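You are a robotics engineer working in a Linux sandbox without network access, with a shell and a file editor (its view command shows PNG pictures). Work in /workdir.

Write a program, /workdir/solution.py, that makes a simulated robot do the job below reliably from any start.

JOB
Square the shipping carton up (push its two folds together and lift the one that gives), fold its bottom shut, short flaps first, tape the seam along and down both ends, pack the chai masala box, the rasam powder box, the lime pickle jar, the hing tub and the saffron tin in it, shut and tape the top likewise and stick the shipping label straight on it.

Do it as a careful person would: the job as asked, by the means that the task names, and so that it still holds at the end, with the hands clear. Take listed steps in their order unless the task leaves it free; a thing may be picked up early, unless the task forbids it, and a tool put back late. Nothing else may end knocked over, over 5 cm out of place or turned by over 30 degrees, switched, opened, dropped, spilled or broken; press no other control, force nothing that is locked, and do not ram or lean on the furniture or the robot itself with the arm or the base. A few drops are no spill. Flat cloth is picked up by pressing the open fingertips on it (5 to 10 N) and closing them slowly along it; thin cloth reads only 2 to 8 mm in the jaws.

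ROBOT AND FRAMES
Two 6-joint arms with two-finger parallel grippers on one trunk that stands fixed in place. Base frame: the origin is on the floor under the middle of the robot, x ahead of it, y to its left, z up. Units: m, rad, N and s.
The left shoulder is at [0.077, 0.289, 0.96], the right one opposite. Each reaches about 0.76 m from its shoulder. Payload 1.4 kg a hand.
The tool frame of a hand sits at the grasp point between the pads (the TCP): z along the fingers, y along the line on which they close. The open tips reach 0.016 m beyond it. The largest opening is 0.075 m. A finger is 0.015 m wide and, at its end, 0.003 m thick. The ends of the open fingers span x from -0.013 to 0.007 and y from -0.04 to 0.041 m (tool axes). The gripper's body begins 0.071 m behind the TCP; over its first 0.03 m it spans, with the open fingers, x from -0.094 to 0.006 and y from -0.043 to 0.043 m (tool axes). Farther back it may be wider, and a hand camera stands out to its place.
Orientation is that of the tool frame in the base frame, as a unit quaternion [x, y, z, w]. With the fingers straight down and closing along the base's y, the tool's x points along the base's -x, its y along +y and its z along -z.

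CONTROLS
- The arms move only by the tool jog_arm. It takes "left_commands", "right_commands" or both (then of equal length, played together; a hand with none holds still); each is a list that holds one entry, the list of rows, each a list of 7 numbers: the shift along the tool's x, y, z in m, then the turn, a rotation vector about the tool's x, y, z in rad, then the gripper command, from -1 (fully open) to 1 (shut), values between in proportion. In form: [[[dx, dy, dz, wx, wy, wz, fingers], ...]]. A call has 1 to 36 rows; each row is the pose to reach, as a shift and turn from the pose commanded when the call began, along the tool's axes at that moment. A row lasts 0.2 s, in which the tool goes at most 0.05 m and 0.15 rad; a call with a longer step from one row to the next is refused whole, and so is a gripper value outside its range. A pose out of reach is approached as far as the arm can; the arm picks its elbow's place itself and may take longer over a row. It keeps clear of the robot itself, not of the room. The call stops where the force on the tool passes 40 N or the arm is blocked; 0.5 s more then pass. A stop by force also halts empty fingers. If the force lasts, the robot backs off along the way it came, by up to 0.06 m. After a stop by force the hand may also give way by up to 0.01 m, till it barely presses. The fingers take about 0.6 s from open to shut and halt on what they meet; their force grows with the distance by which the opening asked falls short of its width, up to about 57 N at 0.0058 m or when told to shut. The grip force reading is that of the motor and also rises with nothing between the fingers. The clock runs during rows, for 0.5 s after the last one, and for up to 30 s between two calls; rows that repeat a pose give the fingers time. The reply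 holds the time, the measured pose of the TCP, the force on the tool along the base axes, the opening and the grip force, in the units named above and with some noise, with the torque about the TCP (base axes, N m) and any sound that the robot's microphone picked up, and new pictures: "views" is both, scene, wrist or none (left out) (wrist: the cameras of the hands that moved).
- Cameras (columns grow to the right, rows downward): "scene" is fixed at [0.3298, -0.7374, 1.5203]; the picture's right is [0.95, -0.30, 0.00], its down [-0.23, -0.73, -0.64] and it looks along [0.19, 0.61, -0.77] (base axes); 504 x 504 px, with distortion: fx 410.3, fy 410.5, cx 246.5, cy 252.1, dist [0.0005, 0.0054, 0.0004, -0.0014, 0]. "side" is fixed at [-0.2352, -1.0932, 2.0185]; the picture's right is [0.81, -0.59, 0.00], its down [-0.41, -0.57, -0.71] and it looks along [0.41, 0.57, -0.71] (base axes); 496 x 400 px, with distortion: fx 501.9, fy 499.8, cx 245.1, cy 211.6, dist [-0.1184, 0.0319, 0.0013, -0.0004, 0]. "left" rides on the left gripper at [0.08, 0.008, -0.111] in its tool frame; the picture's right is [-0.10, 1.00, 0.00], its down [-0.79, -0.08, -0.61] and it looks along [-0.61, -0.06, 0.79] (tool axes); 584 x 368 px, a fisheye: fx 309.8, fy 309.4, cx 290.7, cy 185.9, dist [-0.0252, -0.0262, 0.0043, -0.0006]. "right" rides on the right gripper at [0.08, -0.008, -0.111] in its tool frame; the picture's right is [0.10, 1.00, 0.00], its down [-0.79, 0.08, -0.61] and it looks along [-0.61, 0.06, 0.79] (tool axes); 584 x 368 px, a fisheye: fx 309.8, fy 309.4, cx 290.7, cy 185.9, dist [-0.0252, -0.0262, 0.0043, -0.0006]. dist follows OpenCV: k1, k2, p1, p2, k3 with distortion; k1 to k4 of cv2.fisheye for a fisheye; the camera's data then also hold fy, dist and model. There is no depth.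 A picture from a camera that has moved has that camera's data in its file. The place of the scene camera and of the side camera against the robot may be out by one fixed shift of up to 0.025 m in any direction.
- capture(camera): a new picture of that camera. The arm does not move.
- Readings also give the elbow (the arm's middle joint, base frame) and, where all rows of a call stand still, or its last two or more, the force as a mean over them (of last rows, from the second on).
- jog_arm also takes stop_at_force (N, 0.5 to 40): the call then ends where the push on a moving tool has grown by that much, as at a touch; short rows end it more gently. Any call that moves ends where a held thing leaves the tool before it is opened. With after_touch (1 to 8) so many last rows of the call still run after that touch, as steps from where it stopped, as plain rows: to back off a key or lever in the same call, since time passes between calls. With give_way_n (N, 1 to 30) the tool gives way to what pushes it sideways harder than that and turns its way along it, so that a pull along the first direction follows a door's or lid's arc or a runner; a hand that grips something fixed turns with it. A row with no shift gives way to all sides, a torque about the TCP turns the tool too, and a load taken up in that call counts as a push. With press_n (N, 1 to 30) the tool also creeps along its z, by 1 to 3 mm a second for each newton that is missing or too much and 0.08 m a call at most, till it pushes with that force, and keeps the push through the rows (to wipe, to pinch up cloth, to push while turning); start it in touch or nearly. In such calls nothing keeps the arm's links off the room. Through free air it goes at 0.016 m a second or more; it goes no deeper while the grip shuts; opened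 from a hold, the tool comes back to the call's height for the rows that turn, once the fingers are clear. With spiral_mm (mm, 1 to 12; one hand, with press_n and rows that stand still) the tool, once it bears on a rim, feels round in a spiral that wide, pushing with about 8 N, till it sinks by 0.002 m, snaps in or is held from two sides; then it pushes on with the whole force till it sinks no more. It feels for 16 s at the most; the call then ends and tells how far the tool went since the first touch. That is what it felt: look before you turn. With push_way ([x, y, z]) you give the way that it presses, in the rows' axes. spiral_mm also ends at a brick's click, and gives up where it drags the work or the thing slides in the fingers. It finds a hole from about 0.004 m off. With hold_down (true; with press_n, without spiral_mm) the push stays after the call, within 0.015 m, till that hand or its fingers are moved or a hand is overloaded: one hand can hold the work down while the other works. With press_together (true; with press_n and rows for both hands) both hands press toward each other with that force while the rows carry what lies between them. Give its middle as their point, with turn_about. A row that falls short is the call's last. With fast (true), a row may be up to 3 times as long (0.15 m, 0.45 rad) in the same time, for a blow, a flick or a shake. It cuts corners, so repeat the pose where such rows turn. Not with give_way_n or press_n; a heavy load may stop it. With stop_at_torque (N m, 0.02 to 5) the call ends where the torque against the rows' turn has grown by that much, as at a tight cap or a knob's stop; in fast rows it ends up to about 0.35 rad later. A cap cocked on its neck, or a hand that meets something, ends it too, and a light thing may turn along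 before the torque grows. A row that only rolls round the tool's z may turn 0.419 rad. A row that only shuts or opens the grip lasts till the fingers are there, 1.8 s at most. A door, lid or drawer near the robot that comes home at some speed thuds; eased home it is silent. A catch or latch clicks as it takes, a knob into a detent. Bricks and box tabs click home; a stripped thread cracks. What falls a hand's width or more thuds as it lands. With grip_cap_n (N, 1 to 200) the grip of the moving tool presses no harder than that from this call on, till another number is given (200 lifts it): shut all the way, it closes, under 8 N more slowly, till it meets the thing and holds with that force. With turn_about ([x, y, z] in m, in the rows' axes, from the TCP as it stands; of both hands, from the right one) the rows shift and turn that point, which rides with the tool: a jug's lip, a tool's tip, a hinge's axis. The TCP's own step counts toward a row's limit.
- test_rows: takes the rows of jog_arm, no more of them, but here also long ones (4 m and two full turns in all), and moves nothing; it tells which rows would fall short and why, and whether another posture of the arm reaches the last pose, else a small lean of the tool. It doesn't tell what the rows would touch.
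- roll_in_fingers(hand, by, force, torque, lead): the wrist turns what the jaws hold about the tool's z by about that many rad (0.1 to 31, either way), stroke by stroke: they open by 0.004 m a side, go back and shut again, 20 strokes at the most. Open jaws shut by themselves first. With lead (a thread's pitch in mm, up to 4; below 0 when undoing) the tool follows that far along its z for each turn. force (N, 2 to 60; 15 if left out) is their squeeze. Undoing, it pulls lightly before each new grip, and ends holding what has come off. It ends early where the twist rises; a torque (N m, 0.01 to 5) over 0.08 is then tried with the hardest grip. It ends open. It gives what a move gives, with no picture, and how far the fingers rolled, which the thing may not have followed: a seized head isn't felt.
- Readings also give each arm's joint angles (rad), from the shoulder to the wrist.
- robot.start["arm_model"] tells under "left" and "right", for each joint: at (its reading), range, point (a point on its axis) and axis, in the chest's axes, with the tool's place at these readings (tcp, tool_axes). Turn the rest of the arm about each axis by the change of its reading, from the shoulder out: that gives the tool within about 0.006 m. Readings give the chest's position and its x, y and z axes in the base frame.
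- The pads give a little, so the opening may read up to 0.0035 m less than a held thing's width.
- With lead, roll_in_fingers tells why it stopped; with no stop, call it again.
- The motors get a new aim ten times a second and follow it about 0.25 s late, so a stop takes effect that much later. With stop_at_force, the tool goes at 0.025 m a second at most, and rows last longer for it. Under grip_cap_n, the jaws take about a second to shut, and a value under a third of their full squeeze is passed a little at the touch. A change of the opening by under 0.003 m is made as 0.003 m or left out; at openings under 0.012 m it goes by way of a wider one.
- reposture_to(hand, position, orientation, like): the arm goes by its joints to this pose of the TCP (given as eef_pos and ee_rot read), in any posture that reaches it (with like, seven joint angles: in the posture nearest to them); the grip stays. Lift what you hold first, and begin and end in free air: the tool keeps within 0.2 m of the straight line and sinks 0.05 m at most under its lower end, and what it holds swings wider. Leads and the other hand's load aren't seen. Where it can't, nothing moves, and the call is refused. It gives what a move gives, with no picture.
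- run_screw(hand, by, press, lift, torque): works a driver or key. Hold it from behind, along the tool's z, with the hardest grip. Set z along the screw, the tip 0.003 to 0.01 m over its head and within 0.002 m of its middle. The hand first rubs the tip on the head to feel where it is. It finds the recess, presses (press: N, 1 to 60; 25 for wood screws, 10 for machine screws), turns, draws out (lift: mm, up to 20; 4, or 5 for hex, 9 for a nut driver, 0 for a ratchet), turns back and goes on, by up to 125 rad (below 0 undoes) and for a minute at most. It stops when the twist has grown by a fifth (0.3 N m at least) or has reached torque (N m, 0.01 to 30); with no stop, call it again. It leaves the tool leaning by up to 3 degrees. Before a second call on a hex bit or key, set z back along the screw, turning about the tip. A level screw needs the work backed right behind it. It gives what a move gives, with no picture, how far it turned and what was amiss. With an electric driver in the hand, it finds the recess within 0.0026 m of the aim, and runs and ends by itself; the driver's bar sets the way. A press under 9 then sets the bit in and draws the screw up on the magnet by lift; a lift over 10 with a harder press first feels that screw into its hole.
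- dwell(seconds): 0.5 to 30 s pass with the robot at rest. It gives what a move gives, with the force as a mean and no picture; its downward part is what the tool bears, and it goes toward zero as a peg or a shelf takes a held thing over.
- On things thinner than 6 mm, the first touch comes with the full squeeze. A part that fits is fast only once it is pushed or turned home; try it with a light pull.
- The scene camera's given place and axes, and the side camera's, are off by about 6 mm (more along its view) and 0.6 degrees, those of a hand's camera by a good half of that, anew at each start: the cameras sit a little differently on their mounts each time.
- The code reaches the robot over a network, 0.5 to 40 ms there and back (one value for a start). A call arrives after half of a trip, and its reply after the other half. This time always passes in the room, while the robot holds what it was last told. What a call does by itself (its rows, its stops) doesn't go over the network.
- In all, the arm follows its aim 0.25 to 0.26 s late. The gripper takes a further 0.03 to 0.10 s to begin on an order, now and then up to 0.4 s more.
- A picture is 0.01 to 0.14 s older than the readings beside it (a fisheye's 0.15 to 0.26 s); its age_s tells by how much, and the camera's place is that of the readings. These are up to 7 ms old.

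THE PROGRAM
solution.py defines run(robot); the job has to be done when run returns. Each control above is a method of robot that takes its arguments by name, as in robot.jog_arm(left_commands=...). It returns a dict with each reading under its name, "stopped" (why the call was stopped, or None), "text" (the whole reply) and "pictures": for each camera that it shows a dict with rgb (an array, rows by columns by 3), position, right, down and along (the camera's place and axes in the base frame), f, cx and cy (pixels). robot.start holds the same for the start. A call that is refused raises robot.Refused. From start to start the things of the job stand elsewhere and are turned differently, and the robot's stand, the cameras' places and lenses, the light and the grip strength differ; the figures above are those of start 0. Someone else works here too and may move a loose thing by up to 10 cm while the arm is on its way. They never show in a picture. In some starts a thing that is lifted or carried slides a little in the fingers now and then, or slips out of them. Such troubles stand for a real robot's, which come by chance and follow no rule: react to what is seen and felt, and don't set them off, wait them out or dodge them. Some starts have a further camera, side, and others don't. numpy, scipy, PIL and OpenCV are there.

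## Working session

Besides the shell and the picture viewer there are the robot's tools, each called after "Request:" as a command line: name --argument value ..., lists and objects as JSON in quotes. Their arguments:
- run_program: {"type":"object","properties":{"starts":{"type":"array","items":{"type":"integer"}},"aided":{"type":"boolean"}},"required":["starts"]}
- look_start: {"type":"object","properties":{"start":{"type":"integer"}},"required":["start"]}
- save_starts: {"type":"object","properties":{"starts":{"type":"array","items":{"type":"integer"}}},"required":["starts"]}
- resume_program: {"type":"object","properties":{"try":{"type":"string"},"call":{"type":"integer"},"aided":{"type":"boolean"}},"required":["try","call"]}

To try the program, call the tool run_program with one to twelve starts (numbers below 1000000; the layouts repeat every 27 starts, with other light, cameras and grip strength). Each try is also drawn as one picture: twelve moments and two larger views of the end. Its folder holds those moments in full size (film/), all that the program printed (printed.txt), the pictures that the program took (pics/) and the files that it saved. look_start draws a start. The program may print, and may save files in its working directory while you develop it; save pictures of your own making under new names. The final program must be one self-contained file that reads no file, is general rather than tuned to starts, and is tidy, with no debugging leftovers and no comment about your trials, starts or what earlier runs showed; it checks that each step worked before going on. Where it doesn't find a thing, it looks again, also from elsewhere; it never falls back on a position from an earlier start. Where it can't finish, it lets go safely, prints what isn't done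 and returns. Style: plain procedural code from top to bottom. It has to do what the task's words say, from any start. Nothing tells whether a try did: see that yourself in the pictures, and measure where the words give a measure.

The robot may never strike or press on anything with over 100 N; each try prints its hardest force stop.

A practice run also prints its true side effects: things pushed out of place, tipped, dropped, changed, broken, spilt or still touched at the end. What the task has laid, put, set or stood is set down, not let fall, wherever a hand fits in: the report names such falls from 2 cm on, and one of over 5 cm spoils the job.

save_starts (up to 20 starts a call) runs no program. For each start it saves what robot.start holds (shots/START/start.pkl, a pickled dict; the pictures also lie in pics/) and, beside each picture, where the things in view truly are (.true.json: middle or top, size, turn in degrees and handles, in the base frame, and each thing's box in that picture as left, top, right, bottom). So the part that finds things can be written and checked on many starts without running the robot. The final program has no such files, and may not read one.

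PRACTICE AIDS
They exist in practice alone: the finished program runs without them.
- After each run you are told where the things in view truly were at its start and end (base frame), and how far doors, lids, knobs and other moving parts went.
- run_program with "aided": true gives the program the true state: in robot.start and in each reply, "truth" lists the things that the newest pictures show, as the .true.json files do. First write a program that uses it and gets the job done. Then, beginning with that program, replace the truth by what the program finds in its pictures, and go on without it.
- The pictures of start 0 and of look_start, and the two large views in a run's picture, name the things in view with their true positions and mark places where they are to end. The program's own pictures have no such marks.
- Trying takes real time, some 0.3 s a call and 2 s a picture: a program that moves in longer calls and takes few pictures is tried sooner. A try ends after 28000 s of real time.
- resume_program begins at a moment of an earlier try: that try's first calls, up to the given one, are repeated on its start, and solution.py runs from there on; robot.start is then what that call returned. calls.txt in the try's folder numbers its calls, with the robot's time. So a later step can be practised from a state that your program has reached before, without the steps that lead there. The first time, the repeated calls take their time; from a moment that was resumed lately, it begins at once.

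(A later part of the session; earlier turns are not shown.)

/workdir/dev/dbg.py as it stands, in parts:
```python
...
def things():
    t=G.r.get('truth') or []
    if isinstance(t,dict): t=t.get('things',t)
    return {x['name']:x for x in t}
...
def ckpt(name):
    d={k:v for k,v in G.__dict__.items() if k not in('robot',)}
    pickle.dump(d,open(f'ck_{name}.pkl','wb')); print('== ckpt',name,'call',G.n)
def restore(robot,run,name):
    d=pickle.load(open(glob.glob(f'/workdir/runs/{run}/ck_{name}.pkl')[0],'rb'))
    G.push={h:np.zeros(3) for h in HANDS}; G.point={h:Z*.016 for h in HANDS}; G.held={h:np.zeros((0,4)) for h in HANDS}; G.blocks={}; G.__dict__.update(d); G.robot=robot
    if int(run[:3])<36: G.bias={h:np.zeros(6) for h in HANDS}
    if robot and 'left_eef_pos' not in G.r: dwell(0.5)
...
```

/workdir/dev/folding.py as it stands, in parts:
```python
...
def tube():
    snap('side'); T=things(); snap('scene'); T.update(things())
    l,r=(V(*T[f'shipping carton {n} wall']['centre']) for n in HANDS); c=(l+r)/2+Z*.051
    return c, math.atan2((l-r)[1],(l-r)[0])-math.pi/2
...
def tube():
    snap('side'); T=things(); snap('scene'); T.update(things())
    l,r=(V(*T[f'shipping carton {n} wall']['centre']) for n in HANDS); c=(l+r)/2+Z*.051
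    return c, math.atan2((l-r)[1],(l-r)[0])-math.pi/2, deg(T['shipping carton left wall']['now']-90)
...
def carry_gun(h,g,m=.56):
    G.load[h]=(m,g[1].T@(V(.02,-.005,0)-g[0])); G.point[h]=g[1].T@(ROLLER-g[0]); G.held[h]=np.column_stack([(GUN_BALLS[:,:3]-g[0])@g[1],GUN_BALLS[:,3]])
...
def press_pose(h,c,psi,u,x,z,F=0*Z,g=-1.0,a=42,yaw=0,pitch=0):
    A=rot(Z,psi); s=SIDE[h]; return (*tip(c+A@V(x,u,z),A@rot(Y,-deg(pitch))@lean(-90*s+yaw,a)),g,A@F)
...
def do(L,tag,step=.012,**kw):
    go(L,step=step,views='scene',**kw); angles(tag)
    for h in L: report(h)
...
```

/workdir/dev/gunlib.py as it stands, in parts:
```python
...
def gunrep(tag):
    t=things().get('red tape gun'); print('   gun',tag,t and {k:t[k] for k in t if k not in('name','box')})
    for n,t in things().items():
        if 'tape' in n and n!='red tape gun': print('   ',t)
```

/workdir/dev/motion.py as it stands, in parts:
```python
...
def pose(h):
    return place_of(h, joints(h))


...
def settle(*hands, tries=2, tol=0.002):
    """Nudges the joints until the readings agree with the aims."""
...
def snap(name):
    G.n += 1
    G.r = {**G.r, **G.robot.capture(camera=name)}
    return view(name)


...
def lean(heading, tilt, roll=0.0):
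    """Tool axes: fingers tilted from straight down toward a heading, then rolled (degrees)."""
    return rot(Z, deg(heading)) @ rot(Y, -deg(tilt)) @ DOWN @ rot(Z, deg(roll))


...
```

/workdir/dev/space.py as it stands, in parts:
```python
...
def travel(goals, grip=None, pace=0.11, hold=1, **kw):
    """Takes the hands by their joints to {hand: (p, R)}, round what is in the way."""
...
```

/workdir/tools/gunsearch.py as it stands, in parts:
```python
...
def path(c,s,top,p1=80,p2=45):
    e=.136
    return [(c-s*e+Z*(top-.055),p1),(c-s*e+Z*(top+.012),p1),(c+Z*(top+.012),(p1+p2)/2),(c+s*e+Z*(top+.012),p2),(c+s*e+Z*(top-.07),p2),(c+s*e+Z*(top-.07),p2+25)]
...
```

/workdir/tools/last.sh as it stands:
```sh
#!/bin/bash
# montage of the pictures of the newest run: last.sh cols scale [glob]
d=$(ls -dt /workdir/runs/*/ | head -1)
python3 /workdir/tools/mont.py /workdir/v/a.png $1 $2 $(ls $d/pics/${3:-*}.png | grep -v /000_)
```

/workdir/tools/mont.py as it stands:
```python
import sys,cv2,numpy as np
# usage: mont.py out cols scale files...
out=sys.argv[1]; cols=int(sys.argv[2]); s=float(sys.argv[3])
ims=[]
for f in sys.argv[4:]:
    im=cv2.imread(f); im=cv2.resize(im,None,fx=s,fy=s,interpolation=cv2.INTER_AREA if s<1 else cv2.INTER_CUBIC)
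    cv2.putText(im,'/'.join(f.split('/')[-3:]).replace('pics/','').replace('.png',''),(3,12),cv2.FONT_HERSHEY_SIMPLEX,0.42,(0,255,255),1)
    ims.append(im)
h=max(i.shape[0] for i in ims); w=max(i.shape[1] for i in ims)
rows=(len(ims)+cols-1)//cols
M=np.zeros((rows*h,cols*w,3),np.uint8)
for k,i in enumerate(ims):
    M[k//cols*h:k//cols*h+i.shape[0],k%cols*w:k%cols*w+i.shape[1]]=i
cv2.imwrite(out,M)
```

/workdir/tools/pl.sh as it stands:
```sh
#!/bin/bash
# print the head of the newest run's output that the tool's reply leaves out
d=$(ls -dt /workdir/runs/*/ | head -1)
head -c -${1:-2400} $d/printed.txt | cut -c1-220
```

Request:
resume_program --try "049_start5" --call 96 --aided true

```text
start 5: the program ran to its end; ended at 291 s after 26 calls; force stops 0; side effects: order carton back bottom is still touched; order carton front bottom is still touched; order gun is still touched; picture: runs/050_start5/film.png
truly, at the start (base frame, m): shipping carton middle [0.478, -0.105, 0.742], turned -90.0 degrees; chai masala box middle [0.479, 0.19, 0.777], turned -68.0 degrees; shipping carton inside top [0.433, -0.105, 0.828], turned -90.0 degrees; rasam powder box middle [0.333, 0.112, 0.777], turned 81.0 degrees; lime pickle jar middle [0.588, 0.282, 0.775], turned -138.0 degrees; hing tub middle [0.658, 0.027, 0.771], turned -71.0 degrees; saffron tin middle [0.469, 0.352, 0.758], turned 96.0 degrees; shipping label middle [0.603, 0.14, 0.815], turned -90.0 degrees; shipping carton left bottom flap middle [0.388, -0.07, 0.749], turned to 0.0 degrees (shut 90.0, open 0.0); shipping carton front bottom flap middle [0.384, -0.105, 0.742], turned to 0.0 degrees (shut 90.0, open 0.0); shipping carton left wall middle [0.478, -0.07, 0.749], turned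 to 2.0 degrees (shut 90.0, open 0.0); shipping carton back bottom flap middle [0.384, -0.275, 0.752], turned to 0.0 degrees (shut 90.0, open 0.0); shipping carton right bottom flap middle [0.388, -0.31, 0.745], turned to -0.0 degrees (shut 90.0, open 0.0); shipping carton back wall middle [0.478, -0.275, 0.752], turned to 178.0 degrees (shut 90.0, open 0.0); label feeder middle [0.629, 0.14, 0.777], turned -90.0 degrees; shipping carton left top flap middle [0.568, -0.07, 0.749], turned to 0.0 degrees (shut 90.0, open 0.0)
truly, at the end (base frame, m): shipping carton middle [0.363, -0.139, 0.876], turned -86.0 degrees; chai masala box middle [0.479, 0.19, 0.777], turned -68.0 degrees; shipping carton inside top [0.449, -0.132, 0.921], turned -86.0 degrees; rasam powder box middle [0.322, 0.137, 0.777], turned 82.0 degrees; lime pickle jar middle [0.588, 0.282, 0.775], turned -138.0 degrees; hing tub middle [0.658, 0.027, 0.771], turned -71.0 degrees; saffron tin middle [0.469, 0.352, 0.758], turned 96.0 degrees; shipping label middle [0.603, 0.14, 0.815], turned -90.0 degrees; shipping carton left bottom flap middle [0.444, -0.054, 0.923], turned to 90.0 degrees (shut 90.0, open 0.0); shipping carton left wall middle [0.441, -0.011, 0.876], turned to 89.5 degrees (shut 90.0, open 0.0); red tape gun middle [0.468, -0.346, 1.039], turned -53.0 degrees; shipping carton front bottom flap middle [0.406, -0.135, 0.927], turned to 90.3 degrees (shut 90.0, open 0.0); shipping carton back bottom flap middle [0.493, -0.13, 0.929], turned to 87.3 degrees (shut 90.0, open 0.0); shipping carton back wall middle [0.536, -0.127, 0.876], turned to 90.5 degrees (shut 90.0, open 0.0); shipping carton left top flap middle [0.441, -0.011, 0.786], turned to -0.0 degrees (shut 90.0, open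 0.0); shipping carton right bottom flap middle [0.456, -0.211, 0.923], turned to 90.0 degrees (shut 90.0, open 0.0)
truly, parts that move: shipping carton left bottom flap turns from 90 (shut) to 0 (open) degrees: 0 at the start, 0 to 90 on the way, 90 at the end; shipping carton front bottom flap turns from 90 (shut) to 0 (open) degrees: 0 at the start, -1.1 to 90.3 on the way, 90.3 at the end; shipping carton left wall turns from 90 (shut) to 0 (open) degrees: 2 at the start, 2 to 92.1 on the way, 89.5 at the end; shipping carton back bottom flap turns from 90 (shut) to 0 (open) degrees: 0 at the start, -5.6 to 90.3 on the way, 87.3 at the end; shipping carton right bottom flap turns from 90 (shut) to 0 (open) degrees: -0 at the start, -0 to 91.2 on the way, 90 at the end; shipping carton back wall turns from 90 (shut) to 0 (open) degrees: 178 at the start, 87.9 to 178 on the way, 90.5 at the end; shipping carton left top flap turns from 90 (shut) to 0 (open) degrees: 0 at the start, 0 to 0 on the way, -0 at the end; shipping carton right wall turns from 90 (shut) to 0 (open) degrees: 87.6 at the start, 87.6 to 92.1 on the way, 89.5 at the end
[98 247s] hold back B=87 back wall=90 front B=90 front T=-1 left B=90 left T=-0 left wall=90 right B=90 carton:[0.363, -0.139, 0.876] yaw -86.0 tilt 90
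[98 247s]  l p [ 0.441 -0.033  0.94 ] err [-1.  3.  2.] rot [ 0.7 -0.6  0.4] F [1.9, -1.8, 16.4] w 0.0751 0.0
[106 260s] grip r p [ 0.441 -0.55   0.767] err [-1. -0.  1.] rot [ 0.1  0.3 -0.2] F [-3.9, 3.6, 0.1] w 0.0219 59.1
[108 263s] turned r p [ 0.511 -0.604  0.798] err [17.  3. 12.] rot [ 0.8 -3.3  0.1] F [-6.7, 6.6, -4.3] w 0.0219 58.8
   !! reach right 0 -0.027 [-0.63  1.32  0.24  1.52  1.32 -1.31] [ 0.4939 -0.6067  0.846 ]
   gun put {'centre': [0.53, -0.554, 0.769], 'size': [0.307, 0.125, 0.058], 'yaw': 41.0, 'tilt': 0, 'foot_top_z': [0.74, 0.798], 'handles': [[0.47, -0.628, 0.769]]}
[-0.8326  1.1544  0.6927  1.2827  1.0495  1.6   ]
[120 282s] grip r p [ 0.505 -0.599  0.767] err [ 1. -1.  1.] rot [ 0.9 -0.4 -1. ] F [-5.4, 6.3, 5.1] w 0.0219 58.9
[121 284s] lift r p [ 0.509 -0.6    0.827] err [ 5. -1. 11.] rot [ 1.6 -2.1 -1. ] F [1.1, -0.3, -7.0] w 0.0219 58.7
   gun lift {'centre': [0.535, -0.555, 0.829], 'size': [0.307, 0.125, 0.058], 'yaw': 39.0, 'tilt': 5, 'foot_top_z': [0.786, 0.873], 'handles': [[0.474, -0.627, 0.821]]}
[122 291s] up r p [ 0.469 -0.32   1.095] err [ 5. -3. 23.] rot [ 1.2 -4.8 -0.4] F [4.7, -1.1, -0.8] w 0.0219 59.1
   gun up {'centre': [0.468, -0.346, 1.039], 'size': [0.307, 0.125, 0.058], 'yaw': -53.0, 'tilt': 93, 'foot_top_z': [0.88, 1.198], 'handles': [[0.462, -0.322, 1.131]]}
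[122 291s] up back B=87 back wall=90 front B=90 left B=90 left T=-0 left wall=90 right B=90 carton:[0.363, -0.139, 0.876] yaw -86.0 tilt 90
(array([ 0.4633, -0.3413,  1.0224]), array([[ 0.0061,  0.0695, -0.9976],
       [-0.0869, -0.9938, -0.0697],
       [-0.9962,  0.0872,  0.    ]]))
== ckpt gun call 122
```

View /workdir/runs/050_start5/film.png

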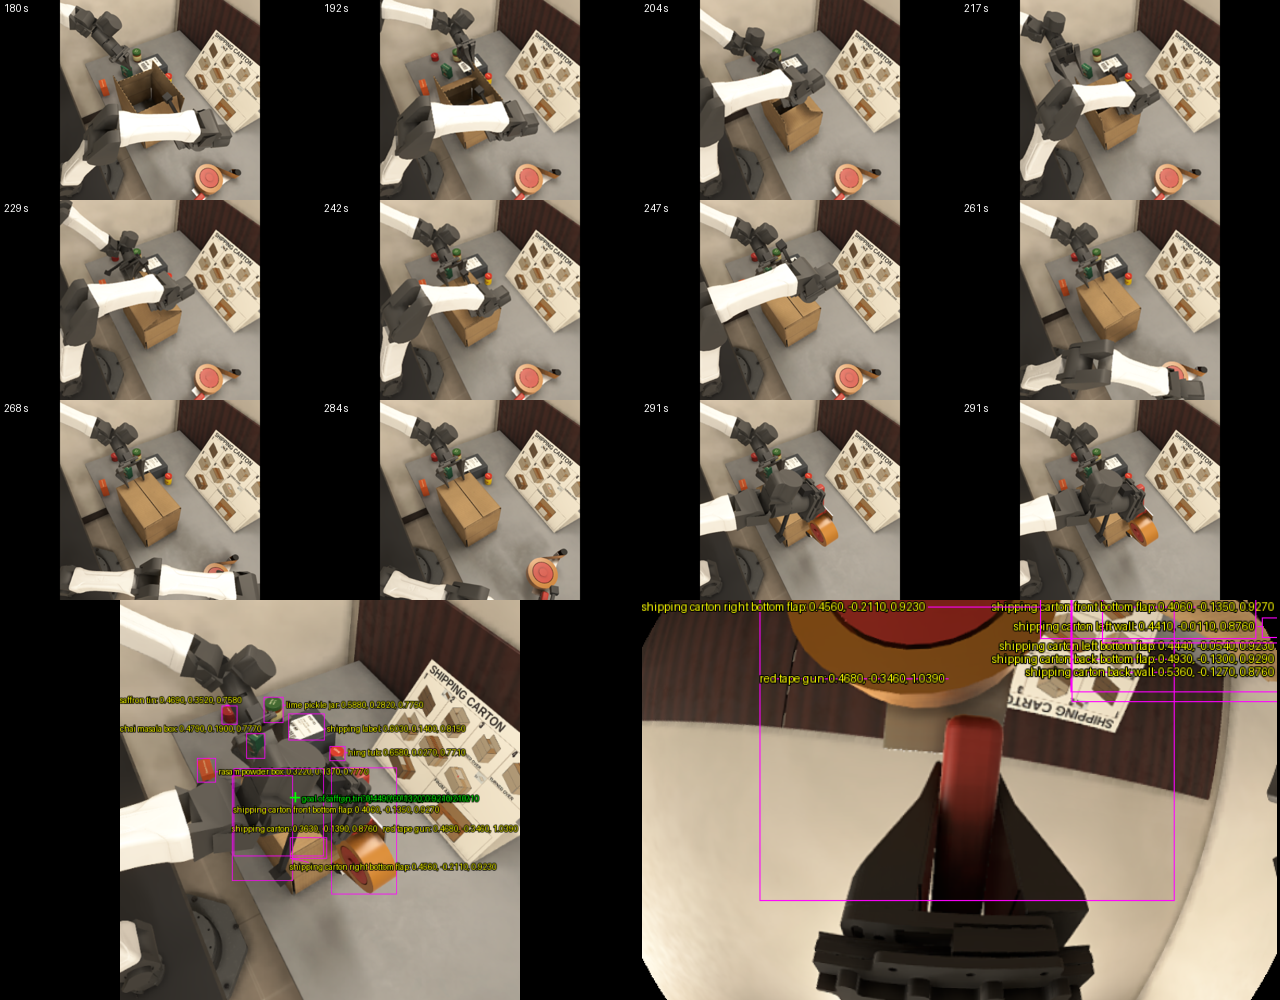

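```bash
cd /workdir; cat > solution.py <<'E'
import sys; sys.path.insert(0, '/workdir/dev')
from folding import *
def run(robot):
    restore(robot,'050_start5','gun'); h='right'; g=G.g; c,psi=G.box; A=rot(Z,psi); s=A@Y
    carry_gun(h,g,.42)
    def at(u,z,ps,F=(0,0)): return (*on(gun(c+A@V(0,u,z),s,ps),g),1.0,s*F[0]+Z*F[1])
    def step(L,tag,st=.008):
        do({h:L},tag,st,turn=.08); gunrep(tag)
        p,R=pose(h); print('   roller',(A.T@(p+R@G.point[h]-c)).round(3))
        print([l for l in G.r['text'].split('\n') if 'sound' in l.lower() or 'hear' in l.lower()], list(things()))
    step([at(-.16,-.055,85)]*2,'near'); settle(h)
    step([at(-.134,-.055,85),at(-.134,-.055,85,(3,0)),at(-.134,-.055,85,(6,0)),at(-.134,-.055,85,(6,0))],'touch')
    step([at(-.134,-.005,85,(6,2))],'up')
    step([at(-.130,.008,80,(5,-3)),at(-.12,.014,75,(3,-6)),at(-.08,.014,75,(3,-8))],'corner')
    snap('side')
    step([at(-.03,.014,80,(3,-8))],'top')
    snap('side')
E
```

```text
(no output)
```

Request:
resume_program --try "050_start5" --call 122 --aided true

```text
start 5: the program ran to its end; ended at 303 s after 9 calls; force stops 0; side effects: order carton back bottom is still touched; order carton front bottom is still touched; order gun is still touched; picture: runs/051_start5/film.png
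truly, at the start (base frame, m): shipping carton middle [0.478, -0.105, 0.742], turned -90.0 degrees; chai masala box middle [0.479, 0.19, 0.777], turned -68.0 degrees; shipping carton inside top [0.433, -0.105, 0.828], turned -90.0 degrees; rasam powder box middle [0.333, 0.112, 0.777], turned 81.0 degrees; lime pickle jar middle [0.588, 0.282, 0.775], turned -138.0 degrees; hing tub middle [0.658, 0.027, 0.771], turned -71.0 degrees; saffron tin middle [0.469, 0.352, 0.758], turned 96.0 degrees; shipping label middle [0.603, 0.14, 0.815], turned -90.0 degrees; shipping carton left bottom flap middle [0.388, -0.07, 0.749], turned to 0.0 degrees (shut 90.0, open 0.0); shipping carton front bottom flap middle [0.384, -0.105, 0.742], turned to 0.0 degrees (shut 90.0, open 0.0); shipping carton left wall middle [0.478, -0.07, 0.749], turned to 2.0 degrees (shut 90.0, open 0.0); shipping carton back bottom flap middle [0.384, -0.275, 0.752], turned to 0.0 degrees (shut 90.0, open 0.0); shipping carton right bottom flap middle [0.388, -0.31, 0.745], turned to -0.0 degrees (shut 90.0, open 0.0); shipping carton back wall middle [0.478, -0.275, 0.752], turned to 178.0 degrees (shut 90.0, open 0.0); label feeder middle [0.629, 0.14, 0.777], turned -90.0 degrees; shipping carton left top flap middle [0.568, -0.07, 0.749], turned to 0.0 degrees (shut 90.0, open 0.0)
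truly, at the end (base frame, m): shipping carton middle [0.363, -0.138, 0.876], turned -86.0 degrees; chai masala box middle [0.479, 0.19, 0.777], turned -68.0 degrees; shipping carton inside top [0.45, -0.132, 0.921], turned -86.0 degrees; rasam powder box middle [0.322, 0.137, 0.777], turned 82.0 degrees; lime pickle jar middle [0.588, 0.282, 0.775], turned -138.0 degrees; hing tub middle [0.658, 0.027, 0.771], turned -71.0 degrees; saffron tin middle [0.469, 0.352, 0.758], turned 96.0 degrees; shipping label middle [0.603, 0.14, 0.815], turned -90.0 degrees; shipping carton left bottom flap middle [0.444, -0.053, 0.923], turned to 90.0 degrees (shut 90.0, open 0.0); shipping carton left wall middle [0.441, -0.01, 0.876], turned to 89.8 degrees (shut 90.0, open 0.0); red tape gun middle [0.448, -0.172, 1.09], turned -86.0 degrees; shipping carton front bottom flap middle [0.406, -0.135, 0.927], turned to 90.3 degrees (shut 90.0, open 0.0); shipping carton back bottom flap middle [0.493, -0.129, 0.929], turned to 87.3 degrees (shut 90.0, open 0.0); shipping carton back wall middle [0.536, -0.125, 0.876], turned to 90.2 degrees (shut 90.0, open 0.0); shipping carton left top flap middle [0.441, -0.01, 0.786], turned to -0.0 degrees (shut 90.0, open 0.0); shipping carton right bottom flap middle [0.456, -0.21, 0.923], turned to 90.0 degrees (shut 90.0, open 0.0)
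truly, parts that move: shipping carton left bottom flap turns from 90 (shut) to 0 (open) degrees: 0 at the start, 0 to 90 on the way, 90 at the end; shipping carton front bottom flap turns from 90 (shut) to 0 (open) degrees: 0 at the start, 0 to 90.3 on the way, 90.3 at the end; shipping carton left wall turns from 90 (shut) to 0 (open) degrees: 2 at the start, 2 to 89.8 on the way, 89.8 at the end; shipping carton back bottom flap turns from 90 (shut) to 0 (open) degrees: 0 at the start, 0 to 87.4 on the way, 87.3 at the end; shipping carton right bottom flap turns from 90 (shut) to 0 (open) degrees: -0 at the start, -0 to 90 on the way, 90 at the end; shipping carton back wall turns from 90 (shut) to 0 (open) degrees: 178 at the start, 90.2 to 178 on the way, 90.2 at the end; shipping carton left top flap turns from 90 (shut) to 0 (open) degrees: 0 at the start, 0 to 0 on the way, -0 at the end; shipping carton front top flap turns from 90 (shut) to 0 (open) degrees: -1.1 at the start, -1.1 to -0.5 on the way, -0.5 at the end
gun up {'centre': [0.464, -0.302, 1.082], 'size': [0.307, 0.125, 0.058], 'yaw': -52.0, 'tilt': 92, 'foot_top_z': [0.925, 1.24], 'handles': [[0.459, -0.28, 1.175]]}
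   roller [ 0.018 -0.117  0.019]
['heard: rip, rip'] ['shipping carton', 'shipping carton inside', 'rasam powder box', 'lime pickle jar', 'hing tub', 'saffron tin', 'shipping label', 'shipping carton left bottom flap', 'shipping carton left wall', 'red tape gun', 'shipping carton front bottom flap', 'shipping carton back bottom flap', 'shipping carton back wall', 'shipping carton left top flap', 'shipping carton right bottom flap', 'shipping carton front top flap']
   note 128 ['heard: rip, rip']
[128 302s] corner back B=87 back wall=90 front B=90 left B=90 left T=-0 left wall=90 right B=90 carton:[0.363, -0.138, 0.876] yaw -86.0 tilt 90
[128 302s]  r p [ 0.453 -0.18   1.145] err [-3. 14.  9.] rot [ 5.8 -1.8  2. ] F [-2.2, -3.3, -2.9] w 0.0219 59.0
   gun corner {'centre': [0.452, -0.209, 1.092], 'size': [0.307, 0.125, 0.058], 'yaw': -82.0, 'tilt': 91, 'foot_top_z': [0.93, 1.255], 'handles': [[0.448, -0.176, 1.181]]}
   roller [ 0.006 -0.046  0.022]
['heard: rip, rip'] ['shipping carton', 'chai masala box', 'shipping carton inside', 'rasam powder box', 'lime pickle jar', 'hing tub', 'saffron tin', 'shipping label', 'shipping carton left bottom flap', 'shipping carton left wall', 'red tape gun', 'shipping carton front bottom flap', 'shipping carton back bottom flap', 'shipping carton back wall', 'shipping carton left top flap', 'shipping carton right bottom flap']
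   note 130 ['heard: rip']
[130 303s] top back B=87 back T=1 back wall=90 front B=90 front T=-0 left B=90 left T=-0 left wall=90 right B=90 carton:[0.363, -0.138, 0.876] yaw -86.0 tilt 90
[130 303s]  r p [ 0.45  -0.147  1.145] err [-3. 14.  8.] rot [ 5.3 -1.3  1.7] F [-1.3, -4.1, -2.4] w 0.0219 58.7
   gun top {'centre': [0.449, -0.172, 1.09], 'size': [0.307, 0.125, 0.058], 'yaw': -85.0, 'tilt': 90, 'foot_top_z': [0.931, 1.249], 'handles': [[0.446, -0.146, 1.182]]}
   roller [0.003 0.002 0.022]
['heard: rip'] ['shipping carton', 'chai masala box', 'shipping carton inside', 'rasam powder box', 'hing tub', 'shipping label', 'shipping carton left bottom flap', 'shipping carton left wall', 'red tape gun', 'shipping carton front bottom flap', 'shipping carton back bottom flap', 'shipping carton back wall', 'shipping carton left top flap', 'shipping carton right bottom flap', 'shipping carton front top flap', 'shipping carton back top flap']
```

```bash
cd /workdir; tools/pl.sh | grep -v "^\[.heard\|^\[\]" ; tools/last.sh 4 0.8
```

```text
[123 292s] near back B=87 back wall=90 front B=90 left B=90 left T=-0 left wall=90 right B=90 carton:[0.363, -0.139, 0.876] yaw -86.0 tilt 90
[123 292s]  r p [ 0.468 -0.311  1.086] err [ 4. -3. 19.] rot [ 1.2 -3.7 -0.3] F [3.9, -1.3, -1.4] w 0.0219 58.9
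   gun near {'centre': [0.465, -0.335, 1.03], 'size': [0.307, 0.125, 0.058], 'yaw': -61.0, 'tilt': 92, 'foot_top_z': [0.872, 1.188], 'handles': [[0.461, -0.312, 1.122]]}
   roller [ 0.016 -0.16  -0.036]
[126 296s] touch back B=87 back wall=90 front B=90 left B=90 left T=-0 left wall=90 right B=90 carton:[0.363, -0.139, 0.876] yaw -86.0 tilt 90
[126 296s]  r p [ 0.464 -0.28   1.068] err [2. 2. 1.] rot [ 1.8 -0.6  0.3] F [3.9, -5.8, -1.2] w 0.0219 59.1
   gun touch {'centre': [0.46, -0.308, 1.012], 'size': [0.307, 0.125, 0.058], 'yaw': -104.0, 'tilt': 89, 'foot_top_z': [0.854, 1.17], 'handles': [[0.46, -0.284, 1.104]]}
   roller [ 0.005 -0.126 -0.054]
   note 127 ['heard: rip, rip']
[127 298s] up back B=87 back wall=90 front B=90 front T=-1 left B=90 left T=-0 left wall=90 right B=90 carton:[0.363, -0.138, 0.877] yaw -86.0 tilt 90
[127 298s]  r p [ 0.465 -0.275  1.14 ] err [ 3.  7. 22.] rot [ 3.4 -3.9  0.1] F [-1.9, -5.3, -7.0] w 0.0219 58.6
   gun up {'centre': [0.464, -0.302, 1.082], 'size': [0.307, 0.125, 0.058], 'yaw': -52.0, 'tilt': 92, '
```

View /workdir/v/a.png

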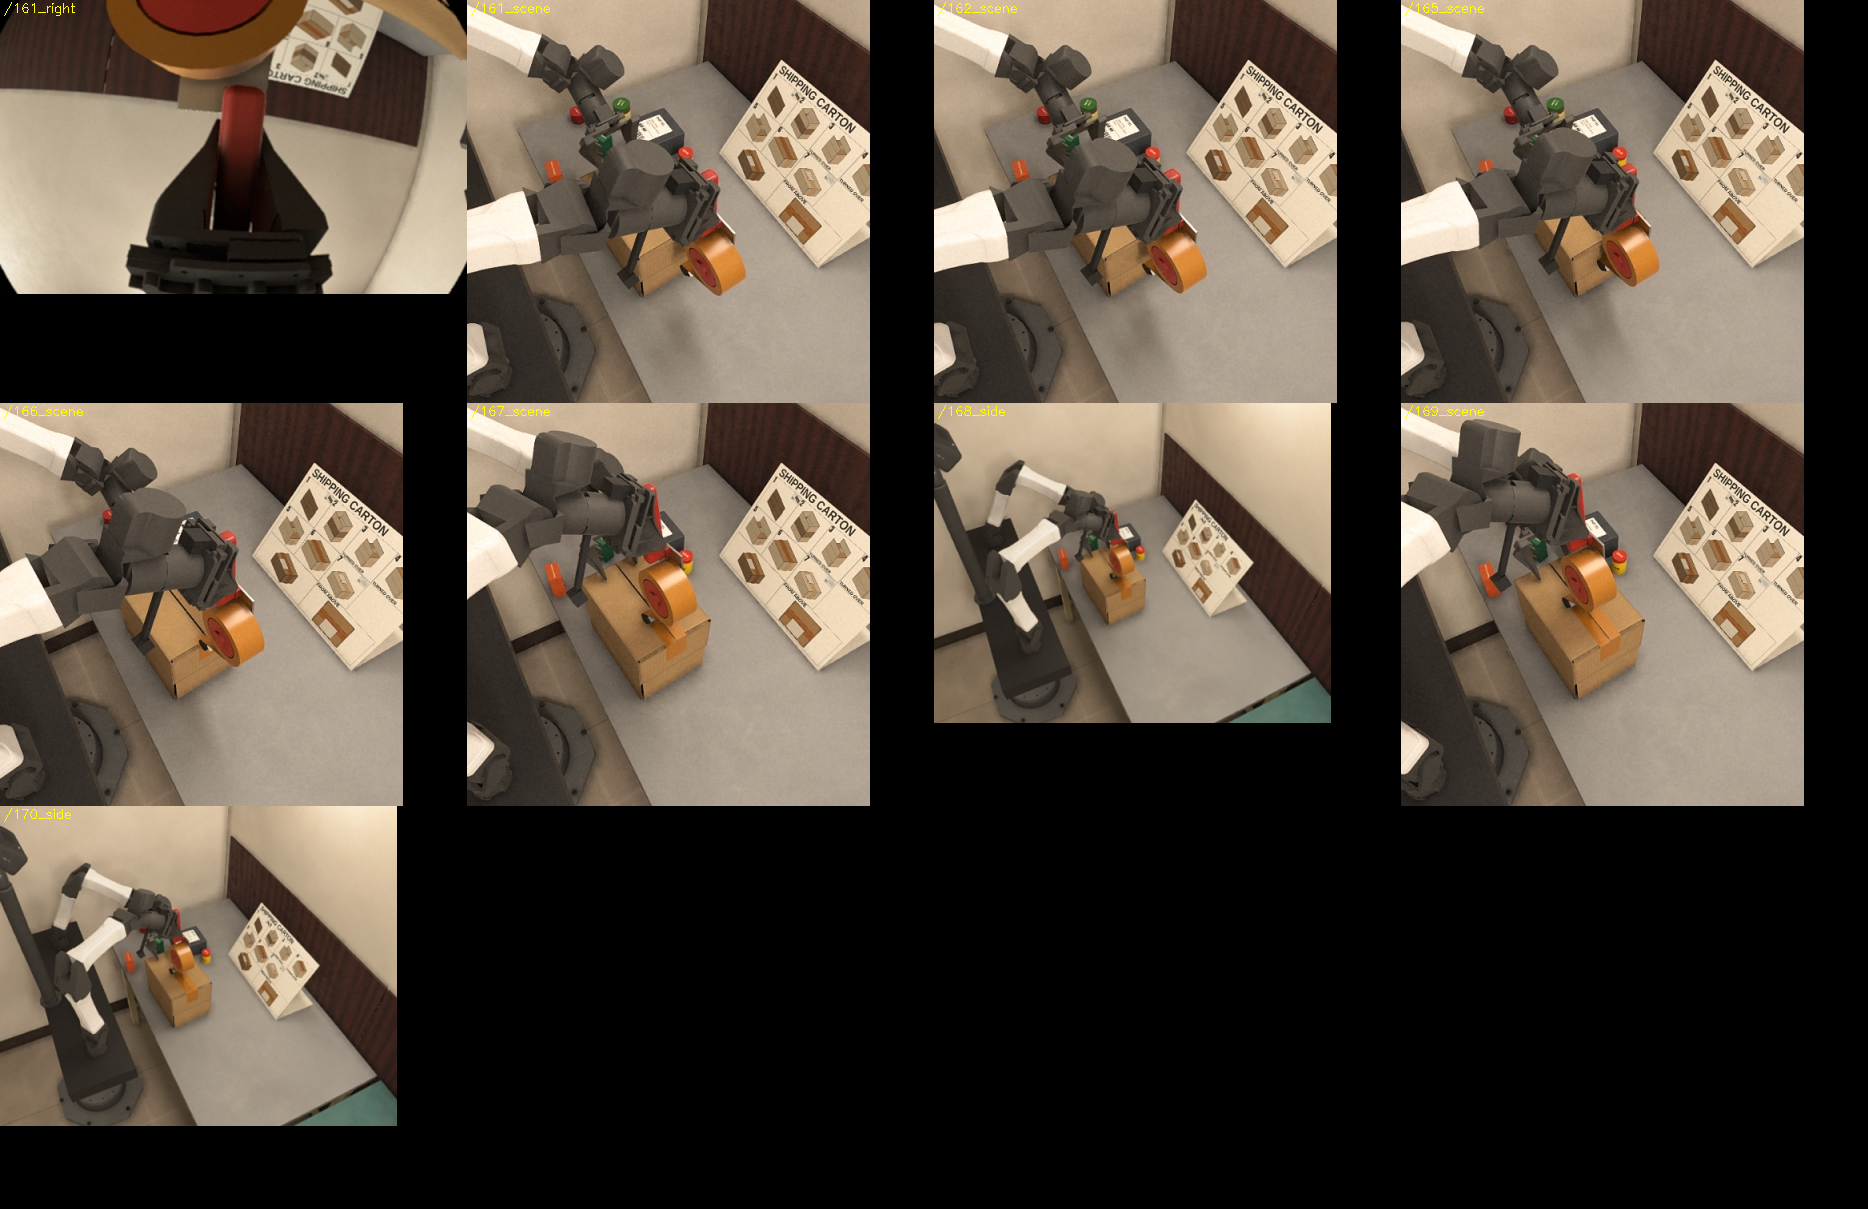

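```bash
cd /workdir; python3 - <<'E'
import cv2,numpy as np
ims=[]
for n in ('166','167','169'):
    im=cv2.imread(f'runs/051_start5/pics/{n}_scene.png')[180:390,130:340]
    ims.append(cv2.resize(im,None,fx=3,fy=3,interpolation=cv2.INTER_CUBIC))
cv2.imwrite('v/a.png',np.hstack(ims))
E
```

```text
(no output)
```

View /workdir/v/a.png

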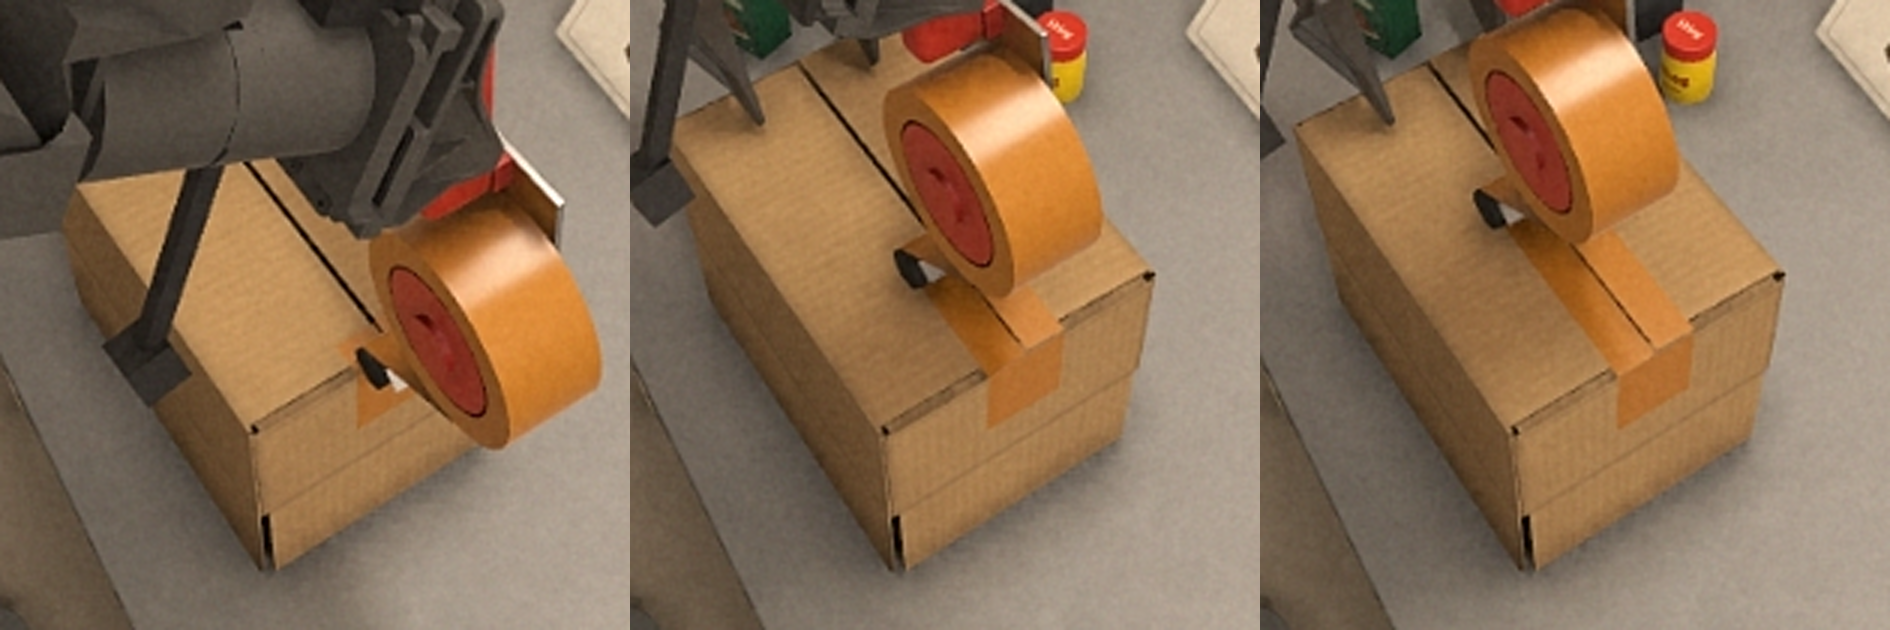

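```bash
cd /workdir
cat > solution.py <<'E'
import sys; sys.path.insert(0, '/workdir/dev')
from folding import *
def run(robot):
    restore(robot,'050_start5','gun'); h='right'; g=G.g; c,psi=G.box; A=rot(Z,psi); s=A@Y
    carry_gun(h,g,.3)
    def at(u,z,ps,F=(0,0)): return (*on(gun(c+A@V(0,u,z),s,ps),g),1.0,s*F[0]+Z*F[1])
    def step(L,tag,st=.008):
        do({h:L},tag,st,turn=.08)
        p,R=pose(h); print('   roller',(A.T@(p+R@G.point[h]-c)).round(3))
    pr=lambda z,F=0,u=.085: press_pose('left',c,psi,u,0,z,-Z*F,a=54)
    c=c-Y*.08
    do({'left':[pr(.002,12)],'right':[at(-.17,-.055,85)]},'drag')
    c,psi,sk=tube(); print(c,psi,sk); A=rot(Z,psi); s=A@Y
    step([at(-.16,-.055,85)]*2,'near'); settle(h)
    step([at(-.134,-.055,85),at(-.134,-.055,85,(4,0)),at(-.134,-.055,85,(4,0)),at(-.134,-.005,85,(4,0))],'up')
    step([at(-.130,.008,85,(3,-2)),at(-.12,.014,85,(1,-5)),at(-.08,.014,85,(0,-6)),at(-.01,.014,85,(0,-6))],'corner')
    do({'left':[pr(.004,0),pr(.03,0,.12)]},'left off'); travel({'left':(V(.3,.33,1.0),lean(10,30))})
    ckpt('half')
    step([at(.06,.014,60,(0,-5)),at(.11,.014,42,(0,-4))],'top')
    step([at(.125,.012,40,(0,-2)),at(.136,0,40,(0,0)),at(.13,-.01,40,(0,0)),at(.10,-.055,40)],'down',.005)
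    snap('side'); snap('left')
    step([at(.09,-.055,65)],'cut',.005)
    step([at(.15,-.02,70),at(.15,.05,70),at(0,.1,80)],'away',.015)
    snap('side'); snap('left')
E
```

```text
(no output)
```

Request:
resume_program --try "050_start5" --call 122 --aided true

```text
start 5: the program ran to its end; ended at 337 s after 18 calls; force stops 0; side effects: order gun is still touched; picture: runs/052_start5/film.png
truly, at the start (base frame, m): shipping carton middle [0.478, -0.105, 0.742], turned -90.0 degrees; chai masala box middle [0.479, 0.19, 0.777], turned -68.0 degrees; shipping carton inside top [0.433, -0.105, 0.828], turned -90.0 degrees; rasam powder box middle [0.333, 0.112, 0.777], turned 81.0 degrees; lime pickle jar middle [0.588, 0.282, 0.775], turned -138.0 degrees; hing tub middle [0.658, 0.027, 0.771], turned -71.0 degrees; saffron tin middle [0.469, 0.352, 0.758], turned 96.0 degrees; shipping label middle [0.603, 0.14, 0.815], turned -90.0 degrees; shipping carton left bottom flap middle [0.388, -0.07, 0.749], turned to 0.0 degrees (shut 90.0, open 0.0); shipping carton front bottom flap middle [0.384, -0.105, 0.742], turned to 0.0 degrees (shut 90.0, open 0.0); shipping carton left wall middle [0.478, -0.07, 0.749], turned to 2.0 degrees (shut 90.0, open 0.0); shipping carton back bottom flap middle [0.384, -0.275, 0.752], turned to 0.0 degrees (shut 90.0, open 0.0); shipping carton right bottom flap middle [0.388, -0.31, 0.745], turned to -0.0 degrees (shut 90.0, open 0.0); shipping carton back wall middle [0.478, -0.275, 0.752], turned to 178.0 degrees (shut 90.0, open 0.0); label feeder middle [0.629, 0.14, 0.777], turned -90.0 degrees; shipping carton left top flap middle [0.568, -0.07, 0.749], turned to 0.0 degrees (shut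 90.0, open 0.0)
truly, at the end (base frame, m): shipping carton middle [0.362, 0.14, 0.876], turned -85.0 degrees; chai masala box middle [0.487, 0.302, 0.777], turned -86.0 degrees; rasam powder box middle [0.322, 0.137, 0.777], turned 82.0 degrees; lime pickle jar middle [0.588, 0.282, 0.775], turned -138.0 degrees; hing tub middle [0.658, 0.027, 0.771], turned -71.0 degrees; saffron tin middle [0.469, 0.352, 0.758], turned 96.0 degrees; shipping label middle [0.603, 0.14, 0.815], turned -90.0 degrees; red tape gun middle [0.453, -0.156, 1.168], turned -80.0 degrees; shipping carton left bottom flap middle [0.442, 0.225, 0.925], turned to 87.8 degrees (shut 90.0, open 0.0); shipping carton left wall middle [0.438, 0.268, 0.876], turned to 89.5 degrees (shut 90.0, open 0.0); shipping carton front bottom flap middle [0.396, 0.143, 0.953], turned to 52.4 degrees (shut 90.0, open 0.0); shipping carton left top flap middle [0.439, 0.268, 0.787], turned to 0.0 degrees (shut 90.0, open 0.0); shipping carton back bottom flap middle [0.502, 0.151, 0.955], turned to 50.0 degrees (shut 90.0, open 0.0); shipping carton front top flap middle [0.362, 0.14, 0.783], turned to 0.2 degrees (shut 90.0, open 0.0); shipping carton right bottom flap middle [0.456, 0.068, 0.925], turned to 87.6 degrees (shut 90.0, open 0.0); shipping carton back wall middle [0.535, 0.154, 0.876], turned to 90.5 degrees (shut 90.0, open 0.0)
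truly, parts that move: shipping carton left bottom flap turns from 90 (shut) to 0 (open) degrees: 0 at the start, 0 to 90 on the way, 87.8 at the end; shipping carton front bottom flap turns from 90 (shut) to 0 (open) degrees: 0 at the start, 0 to 90.3 on the way, 52.4 at the end; shipping carton left wall turns from 90 (shut) to 0 (open) degrees: 2 at the start, 2 to 89.9 on the way, 89.5 at the end; shipping carton back bottom flap turns from 90 (shut) to 0 (open) degrees: 0 at the start, 0 to 87.3 on the way, 50 at the end; shipping carton right bottom flap turns from 90 (shut) to 0 (open) degrees: -0 at the start, -0 to 90 on the way, 87.6 at the end; shipping carton back wall turns from 90 (shut) to 0 (open) degrees: 178 at the start, 90.1 to 178 on the way, 90.5 at the end; shipping carton left top flap turns from 90 (shut) to 0 (open) degrees: 0 at the start, 0 to 0 on the way, 0 at the end; shipping carton right wall turns from 90 (shut) to 0 (open) degrees: 89.5 at the start, 89.5 to 89.9 on the way, 89.7 at the end
] up back B=75 back wall=90 front B=74 left B=89 left wall=90 right B=89 right wall=90 carton:[0.363, -0.129, 0.876] yaw -86.0 tilt 90
[129 302s]  r p [ 0.462 -0.273  1.116] err [-2.  8. -1.] rot [ 1.7 -0.6  0.4] F [-4.5, -3.1, -8.1] w 0.0219 58.9
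   roller [ 0.001 -0.12  -0.006]
[130 306s] corner back B=75 back wall=90 front B=74 left B=89 left wall=90 right B=89 right wall=90 carton:[0.362, -0.104, 0.876] yaw -89.0 tilt 90
[130 306s]  r p [ 0.441 -0.199  1.093] err [-14. -42. -43.] rot [-13.8   7.7  -2.3] F [-2.4, -8.7, -8.1] w 0.0219 58.7
   roller [-0.046 -0.095 -0.025]
[131 309s] left off back B=66 back wall=90 front B=57 left B=88 left T=-0 left wall=90 right B=88 carton:[0.36, -0.056, 0.876] yaw -92.0 tilt 90
[131 309s]  l p [0.441 0.002 0.969] err [1. 2. 3.] rot [ 1.1 -0.4 -0.2] F [5.0, -3.0, 1.8] w 0.0751 0.1
== ckpt half call 132
   !! reach right 1 -0.49 [1.1  1.05 0.24 1.49 2.77 0.27] [0.4358 0.0998 1.0939]
[133 320s] top back B=50 back wall=90 front B=72 left B=89 left wall=90 right B=89 right wall=90 carton:[0.358, 0.075, 0.876] yaw -85.0 tilt 90
[133 320s]  r p [0.43  0.059 1.048] err [ 13.  -3. -21.] rot [-1.7 -1.2 -0.7] F [-0.6, -5.8, -1.1] w 0.0219 59.2
   roller [-0.008  0.065 -0.028]
   !! reach right 0 -0.667 [1.12 1.08 0.24 1.52 2.8  0.31] [0.4343 0.12   1.0875]
   !! reach right 1 -0.717 [1.13 1.11 0.24 1.52 2.8  0.34] [0.4335 0.131  1.0755]
   !! reach right 2 -0.616 [1.13 1.12 0.24 1.5  2.8  0.33] [0.4339 0.125  1.0655]
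   !! reach right 3 -0.142 [1.1  1.18 0.24 1.37 2.79 0.25] [0.4362 0.0951 1.0205]
[134 327s] down back B=50 back wall=90 front B=82 front T=-0 left B=89 left wall=90 right B=89 right wall=90 carton:[0.361, 0.078, 0.876] yaw -85.0 tilt 90
[134 327s]  r p [0.44  0.067 1.016] err [ 10. -17.   1.] rot [-10.2  -2.3  -0.5] F [-4.3, -10.1, -0.5] w 0.0219 58.7
   roller [ 0.004  0.047 -0.035]
[137 332s] cut back B=50 back wall=90 front B=73 left B=89 left wall=90 right B=89 right wall=90 carton:[0.361, 0.088, 0.876] yaw -84.0 tilt 90
[137 332s]  r p [0.45  0.007 1.063] err [ 8. -4.  2.] rot [-1.7 -2.9 -0.1] F [2.8, 6.5, -0.6] w 0.0219 58.7
   roller [ 0.016  0.08  -0.051]
   !! reach right 1 -0.275 [0.99 0.8  0.24 1.41 2.48 0.37] [0.4392 0.0538 1.1696]
[138 337s] away back B=50 front B=52 front T=0 left B=88 left T=0 left wall=90 right B=88 carton:[0.362, 0.14, 0.876] yaw -85.0 tilt 90
[138 337s]  r p [ 0.455 -0.126  1.225] err [2. 3. 2.] rot [-1.  -2.6 -0.2] F [4.0, 4.6, 2.6] w 0.0219 59.0
   roller [ 0.011 -0.001  0.102]
```

```bash
cd /workdir; tools/pl.sh ; tools/last.sh 5 0.7
```

```text
   stopped: stopped in row 7 (left hand): the arm was blocked (hand on something outside); the commanded pose is now the measured one []
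[123 294s] drag back B=80 back wall=90 front B=79 left B=89 left wall=90 right B=89 right wall=90 carton:[0.363, -0.139, 0.876] yaw -86.0 tilt 90
[123 294s]  l p [ 0.445 -0.12   0.953] err [-1. -1. -1.] rot [0.2 0.2 0.1] F [-0.8, -0.2, 2.8] w 0.0751 0.1
[123 294s]  r p [ 0.457 -0.396  1.06 ] err [-0. -1. -0.] rot [-0.1  0.   0.1] F [-0.3, 0.3, -2.5] w 0.0219 59.3
[ 0.45   -0.1325  0.927 ] 0.07393903765794041 -0.008726646259971648
[126 297s] near back B=77 back wall=90 front B=77 left B=89 left wall=90 right B=89 right wall=90 carton:[0.363, -0.139, 0.876] yaw -86.0 tilt 90
[126 297s]  r p [ 0.471 -0.309  1.069] err [ 5. -3.  2.] rot [-0.7 -1.6 -0.4] F [4.8, -0.6, -0.7] w 0.0219 59.3
   roller [ 0.01  -0.166 -0.054]
[129 302s] up back B=75 back wall=90 front B=74 left B=89 left wall=90 right B=89 right wall=90 carton:[0.363
```

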